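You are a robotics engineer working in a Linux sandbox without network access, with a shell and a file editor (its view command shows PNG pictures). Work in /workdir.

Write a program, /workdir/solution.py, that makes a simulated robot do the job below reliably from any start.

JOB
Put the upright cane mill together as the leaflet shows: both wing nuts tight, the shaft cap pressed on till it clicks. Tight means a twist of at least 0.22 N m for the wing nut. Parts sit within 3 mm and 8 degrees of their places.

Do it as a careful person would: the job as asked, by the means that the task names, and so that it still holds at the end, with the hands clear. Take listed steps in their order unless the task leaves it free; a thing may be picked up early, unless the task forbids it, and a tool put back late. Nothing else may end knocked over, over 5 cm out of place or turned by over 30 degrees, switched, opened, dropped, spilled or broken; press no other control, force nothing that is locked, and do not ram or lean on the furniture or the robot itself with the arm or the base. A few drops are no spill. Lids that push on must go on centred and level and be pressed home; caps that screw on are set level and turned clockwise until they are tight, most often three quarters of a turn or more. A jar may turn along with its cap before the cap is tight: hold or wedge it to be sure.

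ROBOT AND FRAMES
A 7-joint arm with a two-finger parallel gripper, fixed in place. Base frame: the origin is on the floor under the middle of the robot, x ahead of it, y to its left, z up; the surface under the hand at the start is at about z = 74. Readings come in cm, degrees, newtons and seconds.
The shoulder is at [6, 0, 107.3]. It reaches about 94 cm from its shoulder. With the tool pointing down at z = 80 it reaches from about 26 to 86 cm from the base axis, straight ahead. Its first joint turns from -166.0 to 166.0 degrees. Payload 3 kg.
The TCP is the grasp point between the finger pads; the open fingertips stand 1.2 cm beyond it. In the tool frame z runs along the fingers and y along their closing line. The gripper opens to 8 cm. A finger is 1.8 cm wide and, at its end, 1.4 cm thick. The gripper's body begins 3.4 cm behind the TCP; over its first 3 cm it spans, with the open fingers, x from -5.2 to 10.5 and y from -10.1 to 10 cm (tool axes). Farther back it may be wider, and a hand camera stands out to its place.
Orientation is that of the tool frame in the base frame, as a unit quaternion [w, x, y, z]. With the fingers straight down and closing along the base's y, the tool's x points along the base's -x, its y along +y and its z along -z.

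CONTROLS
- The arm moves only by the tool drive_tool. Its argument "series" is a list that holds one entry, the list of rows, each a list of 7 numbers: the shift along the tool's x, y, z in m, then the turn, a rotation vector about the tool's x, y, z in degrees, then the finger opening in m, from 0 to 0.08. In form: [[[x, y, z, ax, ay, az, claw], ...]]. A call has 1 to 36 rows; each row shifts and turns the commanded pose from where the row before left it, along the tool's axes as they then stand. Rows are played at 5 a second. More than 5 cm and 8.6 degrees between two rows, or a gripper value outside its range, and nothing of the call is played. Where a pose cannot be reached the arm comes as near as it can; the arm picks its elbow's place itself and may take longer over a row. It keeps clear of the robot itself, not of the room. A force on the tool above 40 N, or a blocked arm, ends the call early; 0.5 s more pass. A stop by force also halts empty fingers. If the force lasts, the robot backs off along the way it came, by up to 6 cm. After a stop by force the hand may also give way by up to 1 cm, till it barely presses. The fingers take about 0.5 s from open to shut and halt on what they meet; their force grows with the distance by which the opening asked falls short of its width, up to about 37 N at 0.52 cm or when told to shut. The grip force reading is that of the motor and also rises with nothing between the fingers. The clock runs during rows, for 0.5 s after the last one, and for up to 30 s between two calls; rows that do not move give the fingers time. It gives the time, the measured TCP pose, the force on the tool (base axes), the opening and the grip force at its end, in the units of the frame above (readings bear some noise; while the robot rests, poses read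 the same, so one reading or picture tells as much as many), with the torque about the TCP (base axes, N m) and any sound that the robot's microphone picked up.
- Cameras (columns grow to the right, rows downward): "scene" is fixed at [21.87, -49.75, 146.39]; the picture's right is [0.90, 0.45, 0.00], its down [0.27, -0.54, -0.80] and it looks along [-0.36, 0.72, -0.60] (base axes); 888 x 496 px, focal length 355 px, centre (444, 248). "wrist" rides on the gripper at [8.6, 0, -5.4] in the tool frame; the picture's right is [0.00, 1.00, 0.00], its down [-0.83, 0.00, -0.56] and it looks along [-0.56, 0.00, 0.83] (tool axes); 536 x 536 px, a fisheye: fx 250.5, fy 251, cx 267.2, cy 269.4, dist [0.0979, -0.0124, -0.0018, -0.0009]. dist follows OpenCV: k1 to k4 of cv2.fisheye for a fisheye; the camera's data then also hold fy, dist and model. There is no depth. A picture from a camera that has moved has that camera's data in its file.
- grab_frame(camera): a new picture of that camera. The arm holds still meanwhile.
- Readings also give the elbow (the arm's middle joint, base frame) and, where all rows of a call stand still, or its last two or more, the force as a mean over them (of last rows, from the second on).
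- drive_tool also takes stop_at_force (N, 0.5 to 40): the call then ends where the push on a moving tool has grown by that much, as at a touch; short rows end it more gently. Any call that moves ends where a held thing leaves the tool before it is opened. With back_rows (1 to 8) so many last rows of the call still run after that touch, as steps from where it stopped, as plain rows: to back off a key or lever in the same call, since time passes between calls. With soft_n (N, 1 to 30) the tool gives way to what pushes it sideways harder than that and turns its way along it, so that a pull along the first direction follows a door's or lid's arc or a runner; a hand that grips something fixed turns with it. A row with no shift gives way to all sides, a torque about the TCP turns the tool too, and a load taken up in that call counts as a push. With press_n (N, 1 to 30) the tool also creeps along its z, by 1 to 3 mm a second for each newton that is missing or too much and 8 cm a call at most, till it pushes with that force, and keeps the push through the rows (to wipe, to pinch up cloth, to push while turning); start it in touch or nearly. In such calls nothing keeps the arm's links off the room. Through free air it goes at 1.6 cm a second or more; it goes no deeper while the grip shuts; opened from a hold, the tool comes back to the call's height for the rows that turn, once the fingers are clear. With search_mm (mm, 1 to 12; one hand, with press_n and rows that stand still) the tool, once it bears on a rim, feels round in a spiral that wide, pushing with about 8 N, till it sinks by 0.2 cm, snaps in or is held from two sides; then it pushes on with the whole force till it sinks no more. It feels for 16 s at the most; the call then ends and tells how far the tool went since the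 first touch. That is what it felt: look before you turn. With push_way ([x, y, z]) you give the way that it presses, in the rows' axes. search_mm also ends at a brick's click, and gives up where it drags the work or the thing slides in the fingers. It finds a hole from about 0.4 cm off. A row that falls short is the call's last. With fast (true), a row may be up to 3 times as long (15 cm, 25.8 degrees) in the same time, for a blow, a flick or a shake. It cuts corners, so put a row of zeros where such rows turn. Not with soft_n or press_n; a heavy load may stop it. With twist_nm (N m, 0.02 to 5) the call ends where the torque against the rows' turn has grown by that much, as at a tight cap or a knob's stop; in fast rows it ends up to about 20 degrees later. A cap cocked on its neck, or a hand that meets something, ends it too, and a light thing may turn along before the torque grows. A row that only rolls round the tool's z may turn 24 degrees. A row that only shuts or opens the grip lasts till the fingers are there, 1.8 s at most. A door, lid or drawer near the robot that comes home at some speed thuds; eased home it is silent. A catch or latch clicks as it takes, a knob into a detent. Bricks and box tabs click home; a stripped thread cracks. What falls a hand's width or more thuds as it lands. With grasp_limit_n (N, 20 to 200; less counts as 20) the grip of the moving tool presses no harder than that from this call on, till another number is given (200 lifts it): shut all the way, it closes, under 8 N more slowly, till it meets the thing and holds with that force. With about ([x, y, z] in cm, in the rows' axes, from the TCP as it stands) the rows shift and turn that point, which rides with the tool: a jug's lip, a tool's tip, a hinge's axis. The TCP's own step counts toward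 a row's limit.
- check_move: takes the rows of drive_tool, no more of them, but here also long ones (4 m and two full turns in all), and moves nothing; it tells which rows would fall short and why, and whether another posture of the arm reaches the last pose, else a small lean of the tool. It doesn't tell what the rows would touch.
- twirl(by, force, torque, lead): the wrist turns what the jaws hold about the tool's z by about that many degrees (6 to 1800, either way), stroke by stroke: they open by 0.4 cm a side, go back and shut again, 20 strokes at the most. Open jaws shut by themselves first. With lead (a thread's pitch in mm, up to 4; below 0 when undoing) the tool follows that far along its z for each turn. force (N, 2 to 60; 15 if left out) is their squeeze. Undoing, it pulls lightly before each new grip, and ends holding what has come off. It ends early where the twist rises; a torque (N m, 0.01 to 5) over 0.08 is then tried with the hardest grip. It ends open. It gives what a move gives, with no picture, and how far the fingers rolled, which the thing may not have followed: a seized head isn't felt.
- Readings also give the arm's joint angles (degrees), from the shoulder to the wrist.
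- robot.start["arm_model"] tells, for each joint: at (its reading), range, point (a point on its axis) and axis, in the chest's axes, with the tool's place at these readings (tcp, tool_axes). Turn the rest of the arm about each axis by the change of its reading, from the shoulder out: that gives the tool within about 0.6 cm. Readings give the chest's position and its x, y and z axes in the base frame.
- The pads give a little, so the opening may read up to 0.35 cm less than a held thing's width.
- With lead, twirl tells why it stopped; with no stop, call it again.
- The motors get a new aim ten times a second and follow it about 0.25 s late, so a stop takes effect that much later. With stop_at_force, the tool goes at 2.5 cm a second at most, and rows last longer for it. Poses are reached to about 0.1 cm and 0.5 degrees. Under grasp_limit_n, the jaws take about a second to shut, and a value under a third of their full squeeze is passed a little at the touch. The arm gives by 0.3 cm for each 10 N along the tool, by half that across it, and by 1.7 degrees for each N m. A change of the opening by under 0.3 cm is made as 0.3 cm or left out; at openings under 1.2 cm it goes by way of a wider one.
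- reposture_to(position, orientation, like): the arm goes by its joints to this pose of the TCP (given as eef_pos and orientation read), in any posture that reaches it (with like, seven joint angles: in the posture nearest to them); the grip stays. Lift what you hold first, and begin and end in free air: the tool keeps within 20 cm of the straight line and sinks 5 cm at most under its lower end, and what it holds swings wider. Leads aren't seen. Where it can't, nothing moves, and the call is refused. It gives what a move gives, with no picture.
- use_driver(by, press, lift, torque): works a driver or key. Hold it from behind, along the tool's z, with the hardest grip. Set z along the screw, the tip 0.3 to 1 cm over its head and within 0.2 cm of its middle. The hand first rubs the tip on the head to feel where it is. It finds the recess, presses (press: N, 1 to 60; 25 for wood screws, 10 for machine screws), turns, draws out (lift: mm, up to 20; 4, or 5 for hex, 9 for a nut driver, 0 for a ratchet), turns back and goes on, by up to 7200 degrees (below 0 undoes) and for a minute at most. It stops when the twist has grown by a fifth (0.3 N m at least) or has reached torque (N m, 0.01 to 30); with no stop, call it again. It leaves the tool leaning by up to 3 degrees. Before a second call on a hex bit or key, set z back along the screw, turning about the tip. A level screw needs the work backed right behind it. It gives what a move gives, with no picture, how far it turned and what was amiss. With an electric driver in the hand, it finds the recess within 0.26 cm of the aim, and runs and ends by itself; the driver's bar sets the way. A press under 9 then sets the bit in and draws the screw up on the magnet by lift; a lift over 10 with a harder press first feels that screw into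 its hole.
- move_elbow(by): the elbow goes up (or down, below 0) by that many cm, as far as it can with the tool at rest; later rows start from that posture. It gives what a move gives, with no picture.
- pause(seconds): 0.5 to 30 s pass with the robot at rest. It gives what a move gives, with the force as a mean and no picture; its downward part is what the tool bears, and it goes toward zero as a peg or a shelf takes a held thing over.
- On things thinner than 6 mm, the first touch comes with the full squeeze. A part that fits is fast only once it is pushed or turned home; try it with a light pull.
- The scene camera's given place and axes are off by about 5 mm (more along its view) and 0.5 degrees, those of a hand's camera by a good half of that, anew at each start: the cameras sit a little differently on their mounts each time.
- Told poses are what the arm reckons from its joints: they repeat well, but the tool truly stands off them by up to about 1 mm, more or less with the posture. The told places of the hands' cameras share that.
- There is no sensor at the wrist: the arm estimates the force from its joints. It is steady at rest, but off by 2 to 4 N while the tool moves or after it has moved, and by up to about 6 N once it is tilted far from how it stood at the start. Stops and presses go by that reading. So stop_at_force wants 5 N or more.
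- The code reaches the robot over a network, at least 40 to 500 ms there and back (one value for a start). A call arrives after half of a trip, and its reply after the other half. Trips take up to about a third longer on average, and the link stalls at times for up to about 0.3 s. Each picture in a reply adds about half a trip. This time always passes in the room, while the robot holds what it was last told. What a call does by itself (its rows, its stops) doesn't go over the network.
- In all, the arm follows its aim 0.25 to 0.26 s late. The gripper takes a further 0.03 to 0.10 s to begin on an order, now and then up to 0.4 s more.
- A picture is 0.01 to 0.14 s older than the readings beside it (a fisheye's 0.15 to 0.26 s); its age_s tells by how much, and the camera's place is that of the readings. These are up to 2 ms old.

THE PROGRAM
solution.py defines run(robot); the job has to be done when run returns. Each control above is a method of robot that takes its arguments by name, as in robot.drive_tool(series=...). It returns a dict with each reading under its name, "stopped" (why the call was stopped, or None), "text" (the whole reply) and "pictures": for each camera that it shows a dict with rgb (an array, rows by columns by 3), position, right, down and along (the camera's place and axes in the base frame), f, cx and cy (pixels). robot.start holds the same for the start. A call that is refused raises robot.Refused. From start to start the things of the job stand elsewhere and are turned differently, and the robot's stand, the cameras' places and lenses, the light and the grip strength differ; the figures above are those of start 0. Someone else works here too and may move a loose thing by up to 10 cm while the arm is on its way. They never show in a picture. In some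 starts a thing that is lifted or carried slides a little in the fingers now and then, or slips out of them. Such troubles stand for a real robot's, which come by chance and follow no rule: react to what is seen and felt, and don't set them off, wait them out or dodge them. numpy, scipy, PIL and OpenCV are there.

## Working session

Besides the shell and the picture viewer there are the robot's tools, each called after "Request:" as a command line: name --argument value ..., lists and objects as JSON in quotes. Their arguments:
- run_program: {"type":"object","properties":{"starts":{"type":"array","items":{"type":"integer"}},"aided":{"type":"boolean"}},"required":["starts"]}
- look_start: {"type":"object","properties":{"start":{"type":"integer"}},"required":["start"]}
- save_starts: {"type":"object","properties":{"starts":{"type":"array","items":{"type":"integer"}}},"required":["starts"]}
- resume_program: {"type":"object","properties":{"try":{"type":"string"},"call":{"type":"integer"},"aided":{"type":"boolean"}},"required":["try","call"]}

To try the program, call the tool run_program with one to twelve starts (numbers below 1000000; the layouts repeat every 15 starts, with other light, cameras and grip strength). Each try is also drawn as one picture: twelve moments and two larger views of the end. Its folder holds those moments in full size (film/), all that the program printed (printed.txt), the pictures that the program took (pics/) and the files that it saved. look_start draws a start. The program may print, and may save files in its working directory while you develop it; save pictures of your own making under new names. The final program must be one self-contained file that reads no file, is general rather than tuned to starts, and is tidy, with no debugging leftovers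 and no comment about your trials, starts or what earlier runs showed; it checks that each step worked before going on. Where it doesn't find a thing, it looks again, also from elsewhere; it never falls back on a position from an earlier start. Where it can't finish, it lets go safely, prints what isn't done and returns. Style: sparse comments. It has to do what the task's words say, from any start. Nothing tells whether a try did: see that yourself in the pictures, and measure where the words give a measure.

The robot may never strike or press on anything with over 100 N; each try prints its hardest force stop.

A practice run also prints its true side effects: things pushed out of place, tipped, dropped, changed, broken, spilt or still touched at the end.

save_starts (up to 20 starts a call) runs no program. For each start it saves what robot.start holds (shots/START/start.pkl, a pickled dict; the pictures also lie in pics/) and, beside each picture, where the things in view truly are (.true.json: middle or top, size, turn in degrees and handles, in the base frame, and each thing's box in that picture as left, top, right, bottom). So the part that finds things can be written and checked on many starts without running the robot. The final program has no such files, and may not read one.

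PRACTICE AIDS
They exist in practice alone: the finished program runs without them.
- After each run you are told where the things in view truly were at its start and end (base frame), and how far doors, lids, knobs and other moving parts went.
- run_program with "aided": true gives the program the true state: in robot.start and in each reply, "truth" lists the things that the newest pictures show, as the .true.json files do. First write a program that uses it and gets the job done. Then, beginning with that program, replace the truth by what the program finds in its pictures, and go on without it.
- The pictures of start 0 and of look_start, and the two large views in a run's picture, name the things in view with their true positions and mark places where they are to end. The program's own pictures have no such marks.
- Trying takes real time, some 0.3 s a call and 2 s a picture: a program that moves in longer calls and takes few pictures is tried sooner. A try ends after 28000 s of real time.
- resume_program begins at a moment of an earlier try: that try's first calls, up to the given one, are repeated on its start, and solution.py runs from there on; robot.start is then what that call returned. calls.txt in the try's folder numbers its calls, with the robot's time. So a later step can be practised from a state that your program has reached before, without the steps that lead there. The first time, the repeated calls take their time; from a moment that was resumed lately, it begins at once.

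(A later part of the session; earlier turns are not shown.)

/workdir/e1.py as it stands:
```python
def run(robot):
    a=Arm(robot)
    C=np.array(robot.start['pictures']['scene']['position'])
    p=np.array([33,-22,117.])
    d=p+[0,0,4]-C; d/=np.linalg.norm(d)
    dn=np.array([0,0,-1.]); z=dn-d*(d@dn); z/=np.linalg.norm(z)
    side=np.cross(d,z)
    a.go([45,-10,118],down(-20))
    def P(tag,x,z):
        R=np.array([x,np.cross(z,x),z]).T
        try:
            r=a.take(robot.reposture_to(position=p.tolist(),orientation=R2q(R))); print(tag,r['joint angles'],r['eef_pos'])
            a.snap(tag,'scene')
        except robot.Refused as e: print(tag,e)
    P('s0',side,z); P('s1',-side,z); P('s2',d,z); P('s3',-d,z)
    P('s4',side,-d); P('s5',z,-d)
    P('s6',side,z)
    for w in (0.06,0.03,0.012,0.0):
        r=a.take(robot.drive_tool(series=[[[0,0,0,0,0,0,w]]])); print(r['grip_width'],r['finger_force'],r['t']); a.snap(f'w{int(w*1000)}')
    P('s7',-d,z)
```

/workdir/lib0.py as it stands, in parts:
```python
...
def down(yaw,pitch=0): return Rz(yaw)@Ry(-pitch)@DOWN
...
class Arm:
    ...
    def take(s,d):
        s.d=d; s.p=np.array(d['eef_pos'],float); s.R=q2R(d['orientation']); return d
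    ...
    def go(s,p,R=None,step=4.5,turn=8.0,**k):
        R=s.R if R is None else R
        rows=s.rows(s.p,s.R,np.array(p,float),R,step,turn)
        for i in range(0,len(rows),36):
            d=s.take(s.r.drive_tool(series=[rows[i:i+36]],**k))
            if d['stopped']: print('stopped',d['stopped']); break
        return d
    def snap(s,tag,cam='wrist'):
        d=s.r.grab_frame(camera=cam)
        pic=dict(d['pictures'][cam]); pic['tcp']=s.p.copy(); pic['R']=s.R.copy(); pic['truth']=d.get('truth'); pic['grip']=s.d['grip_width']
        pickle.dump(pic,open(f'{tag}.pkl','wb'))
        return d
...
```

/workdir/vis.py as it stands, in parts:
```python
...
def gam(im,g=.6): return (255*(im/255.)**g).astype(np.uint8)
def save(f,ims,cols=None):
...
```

```bash
mkdir -p /workdir/src; cd /workdir; cat > src/a_geom.py <<'E'
"""Assembles the upright cane mill. Lengths are in cm, angles in degrees, poses are 4x4 matrices."""
import itertools

import cv2
import numpy as np
from scipy import ndimage
from scipy.spatial import ConvexHull
from scipy.spatial.transform import Rotation

EX, EY, UP = np.eye(3)
TOOL_DOWN = np.diag([-1.0, 1.0, -1.0, 1.0])


# ---------------------------------------------------------------- geometry

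def unit(v):
    v = np.asarray(v, float)
    return v / (np.linalg.norm(v, axis=-1, keepdims=True) + 1e-12)


def shift(*xyz):
    T = np.eye(4)
    T[:3, 3] = xyz[0] if len(xyz) == 1 else xyz
    return T


def spin(rotvec, pivot=(0, 0, 0)):
    T = np.eye(4)
    T[:3, :3] = Rotation.from_rotvec(rotvec, degrees=True).as_matrix()
    T[:3, 3] = pivot - T[:3, :3] @ pivot
    return T


def rx(angle):
    return spin(EX * angle)


def ry(angle):
    return spin(EY * angle)


def rz(angle):
    return spin(UP * angle)


def inv(T):
    out = np.eye(4)
    out[:3, :3] = T[:3, :3].T
    out[:3, 3] = -T[:3, :3].T @ T[:3, 3]
    return out


def apply(T, points):
    return np.asarray(points, float) @ T[:3, :3].T + T[:3, 3]


def rotvec(T):
    return Rotation.from_matrix(T[:3, :3]).as_rotvec(degrees=True)


def heading(v):
    return float(np.degrees(np.arctan2(v[1], v[0])))


def toward(angle):
    return np.array([np.cos(np.radians(angle)), np.sin(np.radians(angle)), 0.0])


def yaw_of(T):
    return heading(T[:3, 0])


def tilt_of(T):
    return float(np.degrees(np.arccos(np.clip(T[2, 2], -1, 1))))


def wrap(angle, period=360.0):
    return (angle + period / 2) % period - period / 2


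def gap(A, B):
    return float(np.linalg.norm(A[:3, 3] - B[:3, 3]))


def flat_gap(A, B):
    return float(np.linalg.norm(A[:2, 3] - B[:2, 3]))


def between(A, B, t):
    T = A @ spin(rotvec(inv(A) @ B) * t)
    T[:3, 3] = A[:3, 3] * (1 - t) + B[:3, 3] * t
    return T


def ring(radius, count, z=0.0, phase=0.0):
    a = np.radians(phase) + np.arange(count) * 2 * np.pi / count
    return np.stack([radius * np.cos(a), radius * np.sin(a), np.full(count, z)], 1)


def cuboid(xs, ys, zs):
    return np.array(list(itertools.product(xs, ys, zs)), float)


class Solid:
    """A convex body."""

    def __init__(self, points):
        hull = ConvexHull(points)
        planes = np.unique(np.round(hull.equations, 4), axis=0)
        self.normals, self.offsets = planes[:, :3], planes[:, 3]
        self.corners = hull.points[hull.vertices]
        self.centre = (self.corners.min(0) + self.corners.max(0)) / 2
        self.radius = np.linalg.norm(self.corners - self.centre, axis=1).max()

    def distance(self, points):
        return (points @ self.normals.T + self.offsets).max(-1)

    def hides(self, points, eye):
        rays = eye - points
        t = np.clip(((self.centre - points) * rays).sum(1) / (rays * rays).sum(1), 0, 1)
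        hidden = np.linalg.norm(points + t[:, None] * rays - self.centre, axis=1) < self.radius
        if hidden.any():
            depth = points[hidden] @ self.normals.T + self.offsets + 0.03
            rate = rays[hidden] @ self.normals.T + 1e-12
            t = -depth / rate
            enter = np.where(rate < 0, t, 0).max(1).clip(0)
            hidden[hidden] = np.where(rate > 0, t, 1).min(1) > enter
        return hidden


class Shape:
    """A union of convex bodies with the edges that a camera sees on it."""

    def __init__(self, spacing=0.15):
        self.spacing = spacing
        self.solids, self.cones = [], []
        self.edges = np.zeros((0, 4, 3))
        self.tags = np.zeros(0, object)

    def _add(self, points, tangents, one, other, tag):
        new = np.stack(np.broadcast_arrays(points, tangents, one, other), 1)
        self.edges = np.concatenate([self.edges, new])
        self.tags = np.concatenate([self.tags, [tag] * len(new)])

    def body(self, points):
        self.solids.append(Solid(points))

    def line(self, a, b, one, other=None, tag=''):
        a, b = np.asarray(a, float), np.asarray(b, float)
        n = max(1, round(np.linalg.norm(b - a) / self.spacing))
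        t = (np.arange(n)[:, None] + 0.5) / n
        self._add(a + t * (b - a), unit(b - a), one, one if other is None else other, tag)

    def circle(self, radius, z, one=(0, 1), other=(0, 1), at=(0, 0), tag=''):
        """one and other are the (radial, axial) normals of the faces that meet there."""
        out = ring(1.0, max(12, round(2 * np.pi * radius / self.spacing)))
        self._add(out * radius + [*at, z], np.cross(UP, out),
                  out * one[0] + UP * one[1], out * other[0] + UP * other[1], tag)

    def round(self, r0, z0, z1, r1=None, at=(0, 0), rims=(True, True), tag=''):
        r1 = r0 if r1 is None else r1
        self.body(np.vstack([ring(r0, 20, z0), ring(r1, 20, z1)]) + [*at, 0])
        self.cones.append((np.array([*at, 0.0]), r0, z0, r1, z1, tag))
        side = unit([z1 - z0, r0 - r1])
        if rims[0]:
            self.circle(r0, z0, side, (0, -1), at, tag + ' foot')
        if rims[1]:
            self.circle(r1, z1, side, (0, 1), at, tag + ' top')

    def outline(self, corners, z, up=1, walls=True, T=np.eye(4), tag=''):
        """The edges of a flat face; its corners go counter-clockwise."""
        pts = apply(T, [[x, y, z] for x, y in np.asarray(corners)[:, :2]])
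        face = T[:3, 2] * up
        for a, b in zip(pts, np.roll(pts, -1, 0)):
            self.line(a, b, face, unit(np.cross(b - a, T[:3, 2])) if walls else face, tag)

    def prism(self, corners, z0, z1, T=np.eye(4), solid=True, uprights=True, tag=''):
        flat = np.array([[x, y, 0] for x, y in np.asarray(corners)[:, :2]], float)
        if solid:
            self.body(apply(T, np.vstack([flat + UP * z0, flat + UP * z1])))
        self.outline(corners, z0, -1, T=T, tag=tag + ' foot')
        self.outline(corners, z1, 1, T=T, tag=tag + ' top')
        if uprights:
            walls = unit(np.cross(np.roll(flat, -1, 0) - flat, UP)) @ T[:3, :3].T
            for p, one, other in zip(flat, walls, np.roll(walls, 1, 0)):
                self.line(apply(T, p + UP * z0), apply(T, p + UP * z1), one, other, tag + ' side')

    def hides(self, points, eye):
        hidden = np.zeros(len(points), bool)
        for solid in self.solids:
            hidden |= solid.hides(points, eye)
        return hidden

    def distance(self, points):
        return np.min([solid.distance(points) for solid in self.solids], 0)

    def contour(self, eye):
        """Points, tangents and tags of the edges and silhouettes seen from eye."""
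        rays = unit(eye - self.edges[:, 0])
        facing = np.maximum((rays * self.edges[:, 2]).sum(1), (rays * self.edges[:, 3]).sum(1)) > 0.05
        points, tangents, tags = [self.edges[facing, 0]], [self.edges[facing, 1]], [self.tags[facing]]
        for at, r0, z0, r1, z1, tag in self.cones:
            e = eye - at
            cosine = (r0 + (r1 - r0) * (e[2] - z0) / (z1 - z0)) / (np.hypot(e[0], e[1]) + 1e-9)
            if abs(cosine) < 0.95:
                n = max(1, round((z1 - z0) / self.spacing))
                t = (np.arange(n)[:, None] + 0.5) / n
                for sign in (-1, 1):
                    out = toward(heading(e) + sign * np.degrees(np.arccos(cosine)))
                    a, b = at + out * r0 + UP * z0, at + out * r1 + UP * z1
                    points.append(a + t * (b - a))
                    tangents.append(np.tile(unit(b - a), (n, 1)))
                    tags.append(np.array([tag + ' wall'] * n, object))
        points, tangents, tags = np.vstack(points), np.vstack(tangents), np.concatenate(tags)
        seen = ~self.hides(points, eye)
        return points[seen], tangents[seen], tags[seen]

E
cat > src/b_shapes.py <<'E'

# ---------------------------------------------------------------- the parts and the hand

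PITCH = 5.0
POST_X = 11.7
TRAY_Z = 3.6
BOSS_Z = 5.2
POST_Z = 14.3
STUD_Z = 17.0
TEETH = 14


def rounded_box(x, y, radius, steps=5):
    return np.vstack([ring(radius, 4 * steps, phase=90 * k)[:steps + 1, :2] + [sx * (x - radius), sy * (y - radius)]
                      for k, (sx, sy) in enumerate([(1, 1), (-1, 1), (-1, -1), (1, -1)])])


def hexagon(flats, phase=0.0):
    return ring(flats / np.sqrt(3), 6, phase=phase)


def make_frame():
    """x runs to the right as seen from the spout, which lies on the -y side."""
    s = Shape(0.3)
    tray = rounded_box(13.6, 5.2, 2.0)
    s.body(np.vstack([np.c_[tray, np.full(len(tray), z)] for z in (0.0, TRAY_Z)]))
    s.outline(tray, TRAY_Z + 0.8, tag='tray')
    for x in (-PITCH, 0, PITCH):
        s.round(1.85, TRAY_Z, BOSS_Z, at=(x, 0), rims=(False, True), tag=f'boss{x}')
        s.circle(1.1, BOSS_Z, at=(x, 0), tag=f'bore{x}')
    for x in (-POST_X, POST_X):
        s.round(1.3, TRAY_Z, POST_Z, at=(x, 0), rims=(False, True), tag=f'post{x}')
        s.round(0.4, POST_Z, STUD_Z, at=(x, 0), rims=(False, True), tag=f'stud{x}')
    return s


def make_bush():
    s = Shape()
    s.round(1.0, 0, 1.4, rims=(True, False), tag='barrel')
    s.round(1.5, 1.4, 2.2, tag='flange')
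    s.circle(0.78, 2.2, tag='bore')
    return s


def make_gear():
    s = Shape()
    tooth = np.array([[2.1, -0.27], [2.5, -0.23], [2.85, -0.07], [2.85, 0.07], [2.5, 0.23], [2.1, 0.27]])
    teeth = [apply(rz(k * 360 / TEETH), np.c_[tooth, np.zeros(6)]) for k in range(TEETH)]
    s.prism(np.vstack(teeth), 0, 1.2, solid=False, uprights=False, tag='teeth')
    s.body(np.vstack([ring(2.12, 20), ring(2.12, 20, 1.2)]))
    for t in teeth:
        s.body(np.vstack([t, t + UP * 1.2]))
    s.round(1.35, 1.2, 2.2, rims=(False, True), tag='hub')
    s.outline(hexagon(1.55), 2.2, walls=False, tag='hex')
    return s


def make_roller(long):
    s = Shape(0.2)
    s.round(0.65, 0, 2.0, rims=(True, False), tag='stub')
    s.round(2.45, 2.0, 7.8, tag='drum')
    s.prism(hexagon(1.45), 7.8, 9.8, tag='hex')
    if long:
        s.round(0.65, 9.8, 12.3, rims=(False, True), tag='journal')
        s.prism(hexagon(1.1), 12.3, 15.4, tag='drive')
        s.round(0.4, 15.4, 17.2, rims=(False, True), tag='tip')
    else:
        s.round(0.65, 9.8, 13.1, rims=(False, True), tag='journal')
    return s


def make_plate():
    s = Shape(0.3)
    s.prism(rounded_box(13.5, 2.3, 2.29), 0, 1.4, uprights=False, tag='plate')
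    for z, up in ((0, -1), (1.4, 1)):
        for x, radius in ((-POST_X, 0.5), (-PITCH, 1.05), (0, 1.05), (PITCH, 1.05), (POST_X, 0.5)):
            s.circle(radius, z, (0, up), (0, up), (x, 0), f'hole{x}')
    return s


def make_nut():
    s = Shape(0.12)
    s.round(0.95, 0, 1.4, 0.75, tag='body')
    s.circle(0.48, 0, (0, -1), (0, -1), tag='bore')
    wing = np.array([[0.85, 0.15], [1.35, 0.25], [2.2, 1.45], [2.15, 2.05], [1.85, 2.4], [1.3, 2.35], [0.7, 1.35]])
    for turn in (0, 180):
        s.prism(wing, -0.17, 0.17, rz(turn) @ rx(90), uprights=False, tag='wing')
    return s


def make_cap():
    s = Shape()
    s.round(1.1, 0, 1.6, rims=(True, False), tag='side')
    s.round(1.1, 1.6, 2.0, 0.85, rims=(False, True), tag='crown')
    return s


def make_crank():
    """The hub's foot is the origin; the arm runs along x."""
    s = Shape(0.25)
    s.round(1.35, 0, 3.2, tag='hub')
    s.outline(hexagon(1.15), 3.2, walls=False, tag='hex')
    s.prism([(0.5, -0.85), (14.5, -0.85), (14.5, 0.85), (0.5, 0.85)], 2.2, 3.2, uprights=False, tag='arm')
    s.round(1.2, 3.2, 9.6, at=(14.6, 0), rims=(False, False), tag='handle')
    return s


def make_finger():
    """The finger on the +y side, its pad's face at y = 0."""
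    s = Shape(0.1)
    s.body(cuboid((-0.9, 0.9), (0, 1.4), (-0.9, 0.95)))
    s.body(np.vstack([cuboid((-0.9, 0.9), (0.85, 1.5), (-0.8,)), cuboid((-1.05, 1.05), (1.6, 2.65), (-2.6,))]))
    s.body(cuboid((-1.05, 1.05), (0.9, 2.65), (-4.0, -2.6)))
    s.line((0.88, 0.15, 0.9), (0.88, 0.75, 0.9), EX, tag='tip')
    s.line((0.88, 0.85, -0.6), (0.88, 0.85, 0.7), EX, tag='seam')
    s.line((-0.88, 0.15, -0.85), (-0.88, 0.65, -0.85), -UP, tag='far')
    s.line((-0.7, 0.9, -0.85), (0.7, 0.9, -0.85), -UP, tag='root')
    s.line((0.88, 0.15, -0.85), (0.88, 0.75, -0.85), -UP, tag='near')
    return s


def make_palm():
    s = Shape()
    s.body(np.vstack([cuboid((-1.6, 1.6), (-9.6, 9.6), (-3.6,)), cuboid((-2.2, 2.2), (-10.3, 10.3), (-4.8,)),
                      cuboid((-2.7, 2.7), (-10.3, 10.3), (-11.0,))]))
    return s


FRAME, FINGER, PALM = make_frame(), make_finger(), make_palm()
SHAPES = {'bush': make_bush(), 'gear': make_gear(), 'short': make_roller(False), 'long': make_roller(True),
          'plate': make_plate(), 'nut': make_nut(), 'cap': make_cap(), 'crank': make_crank()}


def finger_poses(tool, opening):
    return [tool @ rz(turn) @ shift(0, opening / 2, 0) for turn in (0, 180)]

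E
cat > src/c_vision.py <<'E'

# ---------------------------------------------------------------- pictures and model fitting

def camera_pose(picture):
    T = shift(picture['position'])
    axes = np.array([picture['right'], picture['down'], picture['along']], float).T
    T[:3, :3] = Rotation.from_matrix(axes).as_matrix()
    return T


class View:
    """One picture. A wrist picture follows rig.mount, the calibrated place of the camera on the tool."""

    def __init__(self, picture, rig=None, opening=8.0):
        self.rgb = np.ascontiguousarray(picture['rgb'])
        self.focal = np.array([picture['f'], picture.get('fy', picture['f'])])
        self.centre = np.array([picture['cx'], picture['cy']])
        self.dist = picture['dist'] if picture.get('model') == 'fisheye' else None
        self.told, self.rig, self.opening = camera_pose(picture), rig, opening
        lab = cv2.cvtColor(self.rgb.astype(np.float32) / 255, cv2.COLOR_RGB2Lab)
        lab[..., 0] = 20 * np.sqrt(lab[..., 0] + 4)
        self.lab = cv2.GaussianBlur(lab, (0, 0), 0.6)

    @property
    def tool(self):
        return self.told @ inv(self.rig.told_mount)

    @property
    def pose(self):
        return self.told if self.rig is None else self.tool @ self.rig.mount

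    @property
    def eye(self):
        return self.pose[:3, 3]

    def _stretch(self, angle):
        return 1 + sum(k * angle ** (2 * i + 2) for i, k in enumerate(self.dist))

    def project(self, points):
        c = apply(inv(self.pose), points)
        if self.dist is None:
            return self.centre + self.focal * c[..., :2] / np.maximum(c[..., 2:], 1e-3)
        r = np.linalg.norm(c[..., :2], axis=-1, keepdims=True) + 1e-9
        angle = np.minimum(np.arctan2(r, c[..., 2:]), 1.5)
        return self.centre + self.focal * c[..., :2] / r * angle * self._stretch(angle)

    def rays(self, pixels):
        xy = (np.asarray(pixels, float) - self.centre) / self.focal
        r = np.linalg.norm(xy, axis=-1, keepdims=True) + 1e-9
        angle = np.arctan(r)
        if self.dist is not None:
            for _ in range(8):
                angle = r / self._stretch(angle)
        return np.concatenate([xy / r * np.sin(angle), np.cos(angle)], -1) @ self.pose[:3, :3].T

    def on_level(self, pixels, z):
        rays = self.rays(pixels)
        return self.eye + rays * (z - self.eye[2]) / np.minimum(rays[..., 2:], -1e-3)

    def inside(self, pixels, margin=4):
        height, width = self.rgb.shape[:2]
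        ok = ((pixels >= margin) & (pixels < np.array([width, height]) - 1 - margin)).all(-1)
        if self.dist is not None:
            ok &= np.linalg.norm((pixels - self.centre) / self.focal, axis=-1) < 1.17
        return ok

    def hand(self):
        if self.rig is None:
            return []
        return [(PALM, self.tool)] + [(FINGER, T) for T in finger_poses(self.tool, self.opening)]

    def sees(self, points, blockers=()):
        seen = self.inside(self.project(points))
        for shape, T in [*self.hand(), *blockers]:
            back = inv(T)
            seen[seen] = ~shape.hides(apply(back, points[seen]), apply(back, self.eye))
        return seen

    def sample(self, pixels, image=None):
        flat = pixels.reshape(len(pixels), -1, 2).astype(np.float32)
        out = cv2.remap(self.lab if image is None else image, flat, None, cv2.INTER_LINEAR,
                        borderMode=cv2.BORDER_REPLICATE)
        return out.reshape(pixels.shape[:-1] + out.shape[2:])


def visible_edges(shape, T, view, blockers=(), only=None):
    points, tangents, tags = shape.contour(apply(inv(T), view.eye))
    points, tangents = apply(T, points), tangents @ T[:3, :3].T
    keep = view.sees(points, blockers) & (np.abs((unit(points - view.eye) * tangents).sum(1)) < 0.97)
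    if only:
        keep &= np.array([tag.startswith(only) for tag in tags], bool)
    return points[keep], tangents[keep], tags[keep]


def match_edges(view, points, tangents, reach):
    """For each edge point: its miss in pixels, the miss's gradient in space, and a weight."""
    pixels = view.project(points)
    jacobian = np.stack([(view.project(points + 0.01 * e) - pixels) / 0.01 for e in np.eye(3)], -1)
    along = unit((jacobian @ tangents[..., None])[..., 0])
    across = along[:, ::-1] * [1, -1]
    steps = np.arange(-reach - 1, reach + 1.01, 0.5)
    line = pixels[:, None] + steps[:, None] * across[:, None]
    colour = np.mean([view.sample(line + k * along[:, None]) for k in (-1, 0, 1)], 0)
    slope = np.linalg.norm(colour[:, 2:] - colour[:, :-2], axis=-1)
    inner, steps = slope[:, 1:-1], steps[2:-2]
    peaks = np.where((inner >= slope[:, :-2]) & (inner > slope[:, 2:]), inner, 0)
    best = (np.sqrt(peaks) * np.exp(-(steps / reach) ** 2)).argmax(1)
    rows = np.arange(len(points))
    left, top, right = (slope[rows, best + k] for k in range(3))
    miss = steps[best] + 0.25 * np.clip((left - right) / np.minimum(left - 2 * top + right, -1e-6), -1, 1)
    strength = peaks[rows, best]
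    return miss, (across[:, None] @ jacobian)[:, 0], strength ** 2 / (strength ** 2 + 25)


FLAT = (1, 1, 0, 0, 0, 1)
SLIDE = (1, 1, 0, 0, 0, 0)
FREE = (1, 1, 1, 1, 1, 1)


def fit(shape, T, views, freedom=FLAT, reaches=(5, 3, 2, 1.5), blockers=(), only=None, axes=None, pivot=None):
    """Moves a pose onto the edges in the pictures and tells what share of them it explains.

    freedom scales the expected shifts (0.5 cm) and turns (10 degrees) along the given axes.
    """
    axes = np.eye(3) if axes is None else axes[:3, :3]
    scale = np.array(freedom) * np.repeat([0.5, np.radians(10)], 3)
    pivot = np.zeros(3) if pivot is None else pivot
    total, share = np.zeros(6), 0.0
    for reach in reaches:
        terms = []
        for view in views:
            points, tangents, _ = visible_edges(shape, T, view, blockers, only)
            if len(points):
                terms.append((points, *match_edges(view, points, tangents, reach)))
        if sum(len(term[0]) for term in terms) < 10:
            return T, 0.0
        points, miss, gradient, weight = (np.concatenate(column) for column in zip(*terms))
        centre = apply(T, pivot)
        A = np.hstack([gradient @ axes, np.cross(points - centre, gradient) @ axes]) * scale
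        step = np.zeros(6)
        for _ in range(6):
            w = weight / (1 + ((miss - A @ step) / (0.3 * reach)) ** 2)
            step = np.linalg.solve((A.T * w) @ A + 4 * np.eye(6), (A.T * w) @ miss - 4 * total)
        total += step
        share = float(np.mean(weight * np.exp(-(miss - A @ step) ** 2)))
        step *= scale
        T = shift(axes @ step[:3]) @ spin(axes @ np.degrees(step[3:]), centre) @ T
    return T, share

E
cat > build.sh <<'E'
#!/bin/bash
cd /workdir; cat src/[a-y]_*.py > core.py
if [ -n "$1" ]; then cat core.py $1 > solution.py; else cat core.py src/z_run.py > solution.py; fi
E
chmod +x build.sh; ./build.sh e1.py
cat > dev.py <<'E'
from core import *
import pickle, glob, json
from vis import save, gam
np.set_printoptions(precision=3,suppress=True,linewidth=200)
def load(f): return pickle.load(open(f,'rb'))
class Rig0:
    def __init__(s):
        s.told_mount=shift(8.62,0,-5.415)@ry(-34.2)@rz(90); s.mount=s.told_mount.copy()
def loadview(f,rig):
    p=load(f); return View(p,rig,p.get('grip',8.0))
def overlay(view,items,size=400,centre=None,half=None,g=.6,blockers=()):
    pts=[view.project(visible_edges(s,T,view,blockers)[0]) for s,T in items]; pts=np.vstack(pts) if pts else np.zeros((0,2))
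    if centre is None:
        if not len(pts): return np.zeros((size,size,3),np.uint8)
        lo,hi=pts.min(0),pts.max(0); c=(lo+hi)/2; half=half or (hi-lo).max()/2+8
    else: c=np.array(centre) if len(centre)==2 else view.project(np.array(centre))
    k=size/2/half
    M=np.array([[k,0,size/2-k*c[0]],[0,k,size/2-k*c[1]]])
    im=cv2.warpAffine(gam(view.rgb,g),M,(size,size),flags=cv2.INTER_CUBIC)
    for p in pts@M[:,:2].T+M[:,2]: cv2.circle(im,(int(p[0]*16),int(p[1]*16)),12,(255,0,255),-1,cv2.LINE_AA,4)
    return im
E
cat > t1.py <<'E'
from dev import *
rig=Rig0(); D='runs/004_start0/'
V=lambda t:loadview(D+t+'.pkl',rig)
ms=[V(t) for t in ('m0','m1','m2')]
T=shift(40.8,53.85,74)@rz(-45)
T,sh=fit(FRAME,T,ms); print(T,sh)
save('v/a.png',[overlay(v,[(FRAME,T)],800) for v in ms[:2]])
E
python3 t1.py
```

```text
[[ 0.706  0.709  0.    40.752]
 [-0.709  0.706  0.    53.734]
 [ 0.     0.     1.    74.   ]
 [ 0.     0.     0.     1.   ]] 0.2885077383933552
```

View /workdir/v/a.png

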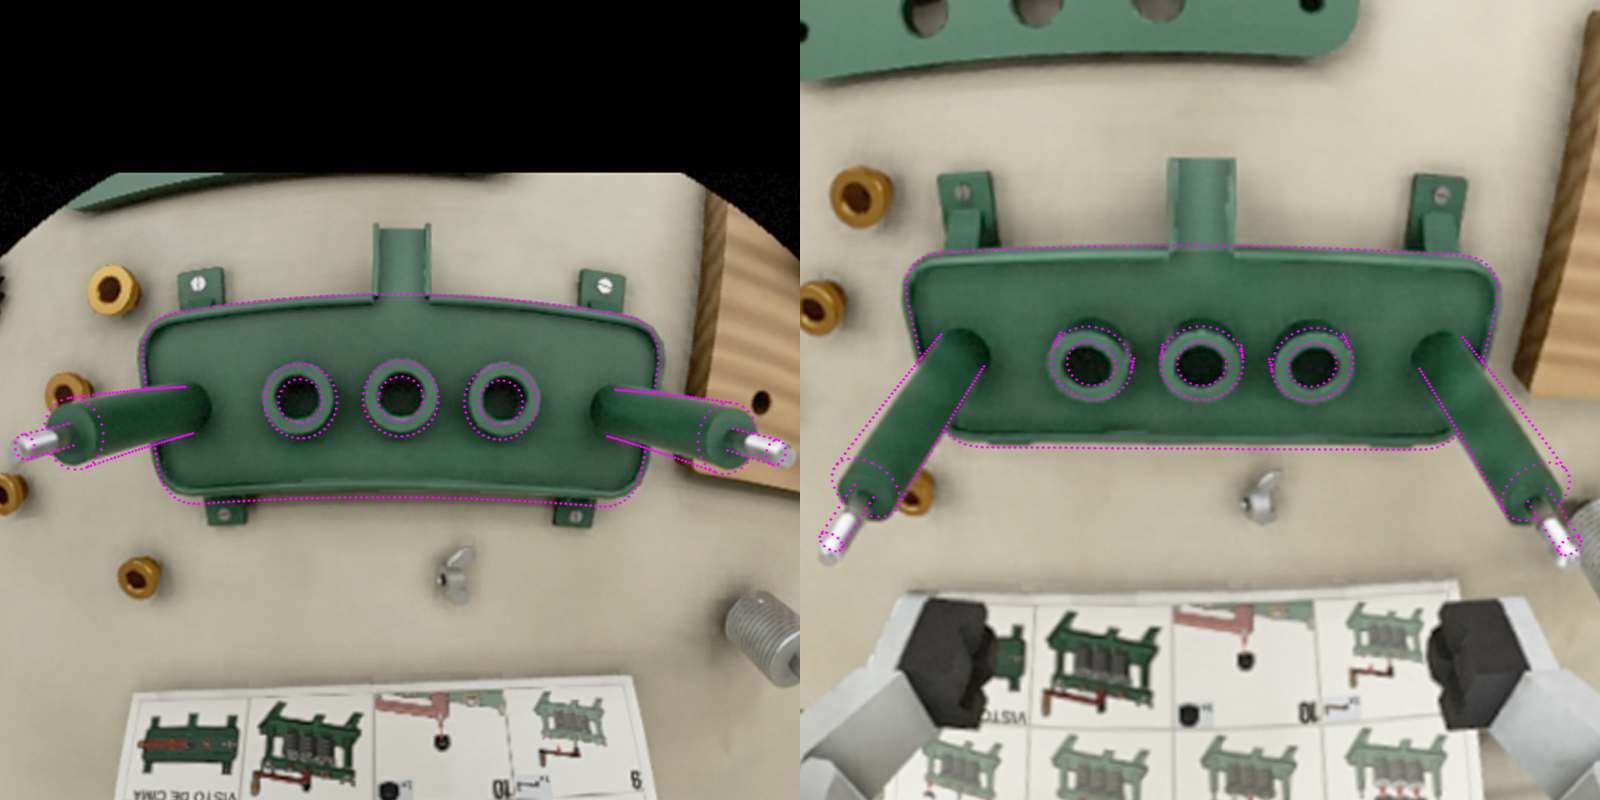

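```bash
cd /workdir; cat >> src/c_vision.py <<'E'

def calibrate(rig, views, things, fingers=True, reaches=(8, 6, 4, 3, 2, 2, 1.5, 1.5)):
    """Fits the wrist camera's mount together with the poses of [shape, pose] things that stand level."""
    size = 6 + 4 * len(things)
    prior = np.diag([1 / 0.3 ** 2] * 3 + [1 / np.radians(0.4) ** 2] * 3 + [1, 1, 10, 10] * len(things))
    total = np.zeros(size)
    for reach in reaches:
        blocks = []
        for view in views:
            tool = view.tool
            targets = [(k, shape, T) for k, (shape, T) in enumerate(things)]
            targets += [(None, FINGER, T) for T in finger_poses(tool, view.opening) if fingers]
            for k, shape, T in targets:
                others = [thing for i, thing in enumerate(things) if i != k]
                points, tangents, _ = visible_edges(shape, T, view, others)
                if not len(points):
                    continue
                miss, gradient, weight = match_edges(view, points, tangents, reach)
                A = np.zeros((len(points), size))
                A[:, :3] = -gradient @ tool[:3, :3]
                A[:, 3:6] = -np.cross(points - view.eye, gradient) @ tool[:3, :3]
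                if k is not None:
                    A[:, 6 + 4 * k:9 + 4 * k] = gradient
                    A[:, 9 + 4 * k] = np.cross(points - T[:3, 3], gradient)[:, 2]
                blocks.append((A, miss, weight))
        A, miss, weight = (np.concatenate(column) for column in zip(*blocks))
        step = np.zeros(size)
        for _ in range(6):
            w = weight / (1 + ((miss - A @ step) / (0.3 * reach)) ** 2)
            step = np.linalg.solve((A.T * w) @ A + prior, (A.T * w) @ miss - prior @ total)
        total += step
        rig.mount = shift(step[:3]) @ spin(np.degrees(step[3:6]), rig.mount[:3, 3]) @ rig.mount
        for thing, move in zip(things, step[6:].reshape(-1, 4)):
            thing[1] = shift(move[:3]) @ thing[1] @ rz(np.degrees(move[3]))
    return float(np.mean(weight * np.exp(-(miss - A @ step) ** 2)))

E
cat >> dev.py <<'E'
def tagfit(shape,obs,reach=3,centre=False,blockers=()):
    """obs: list of (view,T)"""
    acc={}
    for v,T in obs:
        P,Tn,tags=visible_edges(shape,T,v,blockers)
        if not len(P): continue
        m,g,w=match_edges(v,P,Tn,reach)
        Pl=apply(inv(T),P); tl=Tn@T[:3,:3]; gl=g@T[:3,:3]; eye=apply(inv(T),v.eye)
        for t in set(tags):
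            k=tags==t
            if t.endswith('wall') or t.endswith('side'):
                o=unit(np.cross(Pl[k]-eye,tl[k]))
                at=[c[0] for c in shape.cones if c[5]+' wall'==t]; at=at[0] if at else np.zeros(3)
                o*=np.sign(((Pl[k]-at)*o*[1,1,0]).sum(1))[:,None]
            else: o=unit(np.cross(tl[k],UP))
            acc.setdefault(t,[]).append((np.c_[(gl[k]*o).sum(1),gl[k][:,2],gl[k][:,:2]*centre],m[k],w[k]))
    for t in sorted(acc):
        A,m,w=(np.concatenate(c) for c in zip(*acc[t])); x=np.zeros(4)
        if t.endswith('wall') or t.endswith('side'): A[:,1]=0
        for _ in range(15):
            ww=w/(1+((m-A@x)/.5)**2); x=np.linalg.solve((A.T*ww)@A+np.eye(4)*5,(A.T*ww)@m)
        print(f'{t:16s} n={len(m):4d} dr={x[0]:+.3f} dz={x[1]:+.3f}'+(f' dx={x[2]:+.3f} dy={x[3]:+.3f}' if centre else '')+f' share {np.mean(w*np.exp(-(m-A@x)**2)):.2f} w {w.mean():.2f}')
def mounterr(rig):
    return np.r_[rig.mount[:3,3]-rig.told_mount[:3,3],rotvec(rig.mount@inv(rig.told_mount))]
E
cat > e1.py <<'E'
def run(robot):
    a=Arm(robot)
    def G(tag,p,yaw,pitch=0):
        a.go(p,down(yaw,pitch)); d=a.take(robot.pause(seconds=.5)); a.snap(tag)
        if np.linalg.norm(a.p-np.array(p))>.3: print(tag,a.p-np.array(p),d['joint angles'],d['stopped'])
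    def up(z=104): a.go([a.p[0],a.p[1],max(z,a.p[2])])
    M=np.array([40.8,53.8,0]); e=lambda y:np.array([np.cos(np.radians(y)),np.sin(np.radians(y)),0])
    k=0
    for yaw,back,z,pitch in [(45,-4,100,0),(45,8,95,0),(45,13,88,10),(45,-2,87,0),(-20,6,96,0),(-60,0,96,0),(0,0,96,-15),(90,0,96,0),(120,6,96,0),(150,0,97,0),(45,0,100,15)]:
        if k and z>90: up(97)
        G(f'm{k}',M-e(yaw)*back+[0,0,z],yaw,pitch); k+=1
    for s in (-1,1):
        for yaw,back in [(45,-5),(45,4),(0,0),(90,0)]:
            G(f'm{k}',M+e(-45)*s*11.7-e(yaw)*back+[0,0,94],yaw); k+=1
    up()
    k=0
    for yaw,back,z in [(45,-6,88),(45,4,82),(-20,0,86),(110,0,95)]:
        up(96); G(f'p{k}',np.array([35,37.8,96])-e(yaw)*back,yaw);G(f'p{k}',np.array([35,37.8,z])-e(yaw)*back,yaw); k+=1
    up(); k=0
    for yaw,back,z in [(45,-6,94),(45,6,92),(0,2,94),(135,0,94),(100,8,93)]:
        G(f'k{k}',np.array([10.2,66.2,z])-e(yaw)*back,yaw); k+=1
E
./build.sh; cat lib0.py e1.py > solution.py
```

```text
cat: src/z_run.py: No such file or directory
```

Request:
run_program --starts '[0]'

```text
start 0: the program ran to its end; ended at 118 s after 110 calls; force stops 0; side effects: none; picture: runs/006_start0/film.png
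truly, at the start (base frame, cm): bronze bush middle [50.0, 19.4, 75.1], turned 155.0 degrees; bronze bush middle [54.4, 37.8, 75.1], turned -163.0 degrees; bronze bush middle [47.4, 36.8, 75.1], turned 148.0 degrees; bronze bush middle [63.4, 36.5, 75.1], turned -157.0 degrees; bronze bush middle [39.3, 23.9, 75.1], turned 60.0 degrees; bronze bush middle [61.7, 48.5, 75.1], turned -165.0 degrees; short roller middle [8.0, 56.7, 80.5], turned -68.0 degrees; black gear middle [79.6, 32.8, 75.1], turned 66.0 degrees; long drive roller middle [6.5, 85.0, 82.6], turned -46.0 degrees; black gear middle [53.7, 26.0, 75.1], turned -114.0 degrees; short roller middle [31.1, 82.5, 80.5], turned -112.0 degrees; black gear middle [69.0, 23.0, 75.1], turned 20.0 degrees; green bridge plate middle [35.0, 37.8, 74.7], turned -46.0 degrees; red crank middle [10.2, 66.2, 81.4], turned -45.0 degrees; wing nut middle [46.5, 64.8, 74.7], turned -139.0 degrees; wing nut middle [58.9, 18.0, 74.7], turned -138.0 degrees
truly, at the end (base frame, cm): bronze bush middle [50.0, 19.4, 75.1], turned 155.0 degrees; bronze bush middle [54.4, 37.8, 75.1], turned -163.0 degrees; bronze bush middle [47.4, 36.8, 75.1], turned 148.0 degrees; bronze bush middle [63.4, 36.5, 75.1], turned -157.0 degrees; bronze bush middle [39.3, 23.9, 75.1], turned 60.0 degrees; bronze bush middle [61.7, 48.5, 75.1], turned -165.0 degrees; short roller middle [8.0, 56.7, 80.5], turned -68.0 degrees; black gear middle [79.6, 32.8, 75.1], turned 66.0 degrees; long drive roller middle [6.5, 85.0, 82.6], turned -46.0 degrees; black gear middle [53.7, 26.0, 75.1], turned -114.0 degrees; short roller middle [31.1, 82.5, 80.5], turned -112.0 degrees; black gear middle [69.0, 23.0, 75.1], turned 20.0 degrees; green bridge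 plate middle [35.0, 37.8, 74.7], turned -46.0 degrees; red crank middle [10.2, 66.2, 81.4], turned -45.0 degrees; wing nut middle [46.5, 64.8, 74.7], turned -139.0 degrees; wing nut middle [58.9, 18.0, 74.7], turned -138.0 degrees
```

```bash
cd /workdir; cat > t1.py <<'E'
from dev import *
import time
rig=Rig0()
A={f.split('/')[-1][:-4]:loadview(f,rig) for f in glob.glob('runs/004_start0/*.pkl')}
B={f.split('/')[-1][:-4]:loadview(f,rig) for f in glob.glob('runs/006_start0/*.pkl')}
near=[A[k] for k in A if k[0] in 'gbnc']
things=[[SHAPES['bush'],shift(x,y,74)] for x,y in [(50,19.4),(54.4,37.8),(47.4,36.8),(63.4,36.5),(39.3,23.9)]]+[[SHAPES['gear'],shift(x,y,74)@rz(a)] for x,y,a in [(53.7,26,-114),(69,23,20)]]
t=time.time()
print(calibrate(rig,near,things,fingers=False),mounterr(rig),time.time()-t)
for s,T in things: print(T[:3,3],yaw_of(T))
pickle.dump(rig.mount,open('mount0.pkl','wb'))
print('bush');tagfit(SHAPES['bush'],[(v,T) for v in near for s,T in things[:5] if np.linalg.norm(v.eye-T[:3,3])<18])
print('gear');tagfit(SHAPES['gear'],[(v,T) for v in near for s,T in things[5:] if np.linalg.norm(v.eye-T[:3,3])<18])
v=A['c0']
save('v/a.png',[overlay(A['b1'],[things[0]]),overlay(A['b0'],[things[0]]),overlay(A['g0'],[things[5]],g=.4),overlay(A['g1'],[things[5]],g=.4)]+[overlay(v,[(FINGER,T)]) for T in finger_poses(v.tool,8)],3)
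E
python3 t1.py
```

```text
0.4787373330599654 [ 0.04  -0.177 -0.     0.186 -0.191 -0.19 ] 2.215517997741699
[49.936 19.406 73.981] -0.1102434886903676
[54.26  37.723 73.952] 0.0016065923074997535
[47.265 36.682 74.009] 0.0001659085243489435
[63.355 36.516 73.904] 0.022132671739141234
[39.237 23.866 74.016] 0.07094018779676199
[53.577 25.928 73.986] -114.01891501146457
[68.944 22.998 73.936] 20.74147777582495
bush
barrel foot      n= 250 dr=+0.020 dz=+0.065 share 0.55 w 0.81
barrel wall      n=  49 dr=+0.022 dz=+0.000 share 0.52 w 0.80
bore             n= 507 dr=+0.024 dz=-0.011 share 0.44 w 0.93
flange foot      n= 380 dr=-0.030 dz=-0.023 share 0.48 w 0.74
flange top       n= 916 dr=-0.018 dz=-0.026 share 0.53 w 0.87
flange wall      n= 131 dr=-0.023 dz=+0.000 share 0.47 w 0.88
gear
hex              n= 427 dr=+0.047 dz=+0.020 share 0.30 w 0.70
hub top          n= 658 dr=+0.008 dz=-0.021 share 0.45 w 0.76
hub wall         n= 133 dr=+0.026 dz=+0.000 share 0.35 w 0.60
teeth foot       n= 528 dr=-0.031 dz=-0.041 share 0.58 w 0.85
teeth top        n=2304 dr=+0.009 dz=+0.017 share 0.45 w 0.70
```

View /workdir/v/a.png

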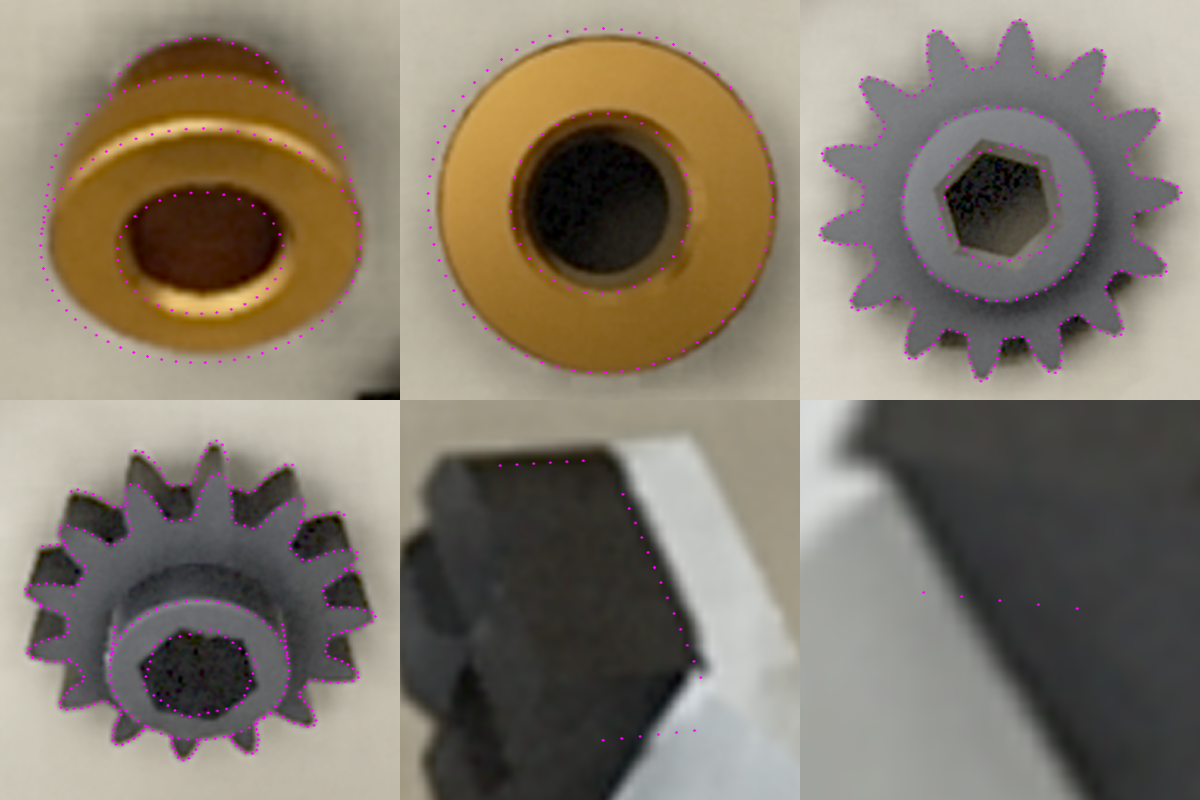

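```bash
cd /workdir; python3 - <<'E'
import re
s=open('src/c_vision.py').read()
s=s.replace("""    def sees(self, points, blockers=()):
        seen = self.inside(self.project(points))
        for shape, T in [*self.hand(), *blockers]:""","""    def sees(self, points, blockers=(), past_hand=False):
        seen = self.inside(self.project(points))
        for shape, T in [*([] if past_hand else self.hand()), *blockers]:""")
s=s.replace("keep = view.sees(points, blockers) &","keep = view.sees(points, blockers, shape is PAD_MARKS) &")
s=s.replace("targets += [(None, FINGER, T)","targets += [(None, PAD_MARKS, T)")
open('src/c_vision.py','w').write(s)
s=open('src/b_shapes.py').read()
s=s.replace("""(-4.0, -2.6)))
    s.line""","""(-4.0, -2.6)))
    return s


def make_pad_marks():
    s = Shape(0.1)
    s.line""")
s=s.replace("FRAME, FINGER, PALM = make_frame(), make_finger(), make_palm()","FRAME, FINGER, PAD_MARKS, PALM = make_frame(), make_finger(), make_pad_marks(), make_palm()")
s=s.replace("POST_Z = 14.3","POST_Z = 14.9").replace("STUD_Z = 17.0","STUD_Z = 17.6").replace("s.round(1.3, TRAY_Z, POST_Z, at","s.round(1.25, TRAY_Z, POST_Z, 1.1, at").replace("rounded_box(13.6, 5.2, 2.0)","rounded_box(13.4, 5.0, 2.0)")
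open('src/b_shapes.py','w').write(s)
E
./build.sh e1.py
cat > t1.py <<'E'
from dev import *
import time
rig=Rig0(); rig.mount=load('mount0.pkl')
B={f.split('/')[-1][:-4]:loadview(f,rig) for f in glob.glob('runs/006_start0/*.pkl')}
ms=[B[f'm{i}'] for i in range(19)]
T=shift(40.8,53.85,74)@rz(-45)
T,sh=fit(FRAME,T,ms,only=('boss','bore')); print(T[:3,3],yaw_of(T),sh)
tagfit(FRAME,[(v,T) for v in ms],5,True)
save('v/a.png',[overlay(B[k],[(FRAME,T)],800) for k in ('m2','m1')]+[overlay(B[k],[(FRAME,T)],800,apply(T,[-11.7,0,16]),60) for k in ('m12','m13')],2)
E
python3 t1.py
```

```text
[41.037 53.716 74.   ] -45.137500465957295 0.3559815499490308
bore-5.0         n= 437 dr=-0.031 dz=+0.283 dx=-0.069 dy=-0.117 share 0.78 w 0.96
bore0            n= 437 dr=-0.027 dz=+0.301 dx=+0.028 dy=-0.112 share 0.81 w 0.96
bore5.0          n= 437 dr=-0.028 dz=+0.285 dx=+0.119 dy=-0.095 share 0.74 w 0.96
boss-5.0 top     n= 741 dr=-0.060 dz=+0.313 dx=-0.062 dy=-0.104 share 0.69 w 0.87
boss-5.0 wall    n= 160 dr=-0.099 dz=+0.000 dx=-0.037 dy=-0.086 share 0.50 w 0.80
boss0 top        n= 741 dr=-0.053 dz=+0.340 dx=+0.032 dy=-0.090 share 0.75 w 0.89
boss0 wall       n= 180 dr=-0.104 dz=+0.000 dx=+0.026 dy=-0.058 share 0.48 w 0.82
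boss5.0 top      n= 741 dr=-0.059 dz=+0.327 dx=+0.116 dy=-0.068 share 0.66 w 0.87
boss5.0 wall     n= 172 dr=-0.106 dz=+0.000 dx=+0.094 dy=-0.074 share 0.46 w 0.78
post-11.7 top    n= 274 dr=-0.041 dz=-0.131 dx=+0.196 dy=-0.096 share 0.47 w 0.72
post-11.7 wall   n=1093 dr=+0.024 dz=+0.000 dx=+0.173 dy=-0.096 share 0.48 w 0.80
post11.7 top     n= 267 dr=-0.038 dz=-0.127 dx=-0.201 dy=-0.033 share 0.53 w 0.75
post11.7 wall    n=1043 dr=+0.019 dz=+0.000 dx=-0.188 dy=-0.057 share 0.51 w 0.81
stud-11.7 top    n= 132 dr=-0.046 dz=+0.053 dx=+0.147 dy=-0.055 share 0.32 w 0.69
stud-11.7 wall   n= 217 dr=-0.026 dz=+0.000 dx=+0.173 dy=-0.065 share 0.41 w 0.79
stud11.7 top     n= 148 dr=-0.059 dz=+0.022 dx=-0.167 dy=+0.003 share 0.32 w 0.65
stud11.7 wall    n= 222 dr=-0.014 dz=+0.000 dx=-0.197 dy=-0.033 share 0.46 w 0.82
tray             n=3867 dr=+0.016 dz=-0.056 dx=-0.010 dy=-0.088 share 0.47 w 0.87
```

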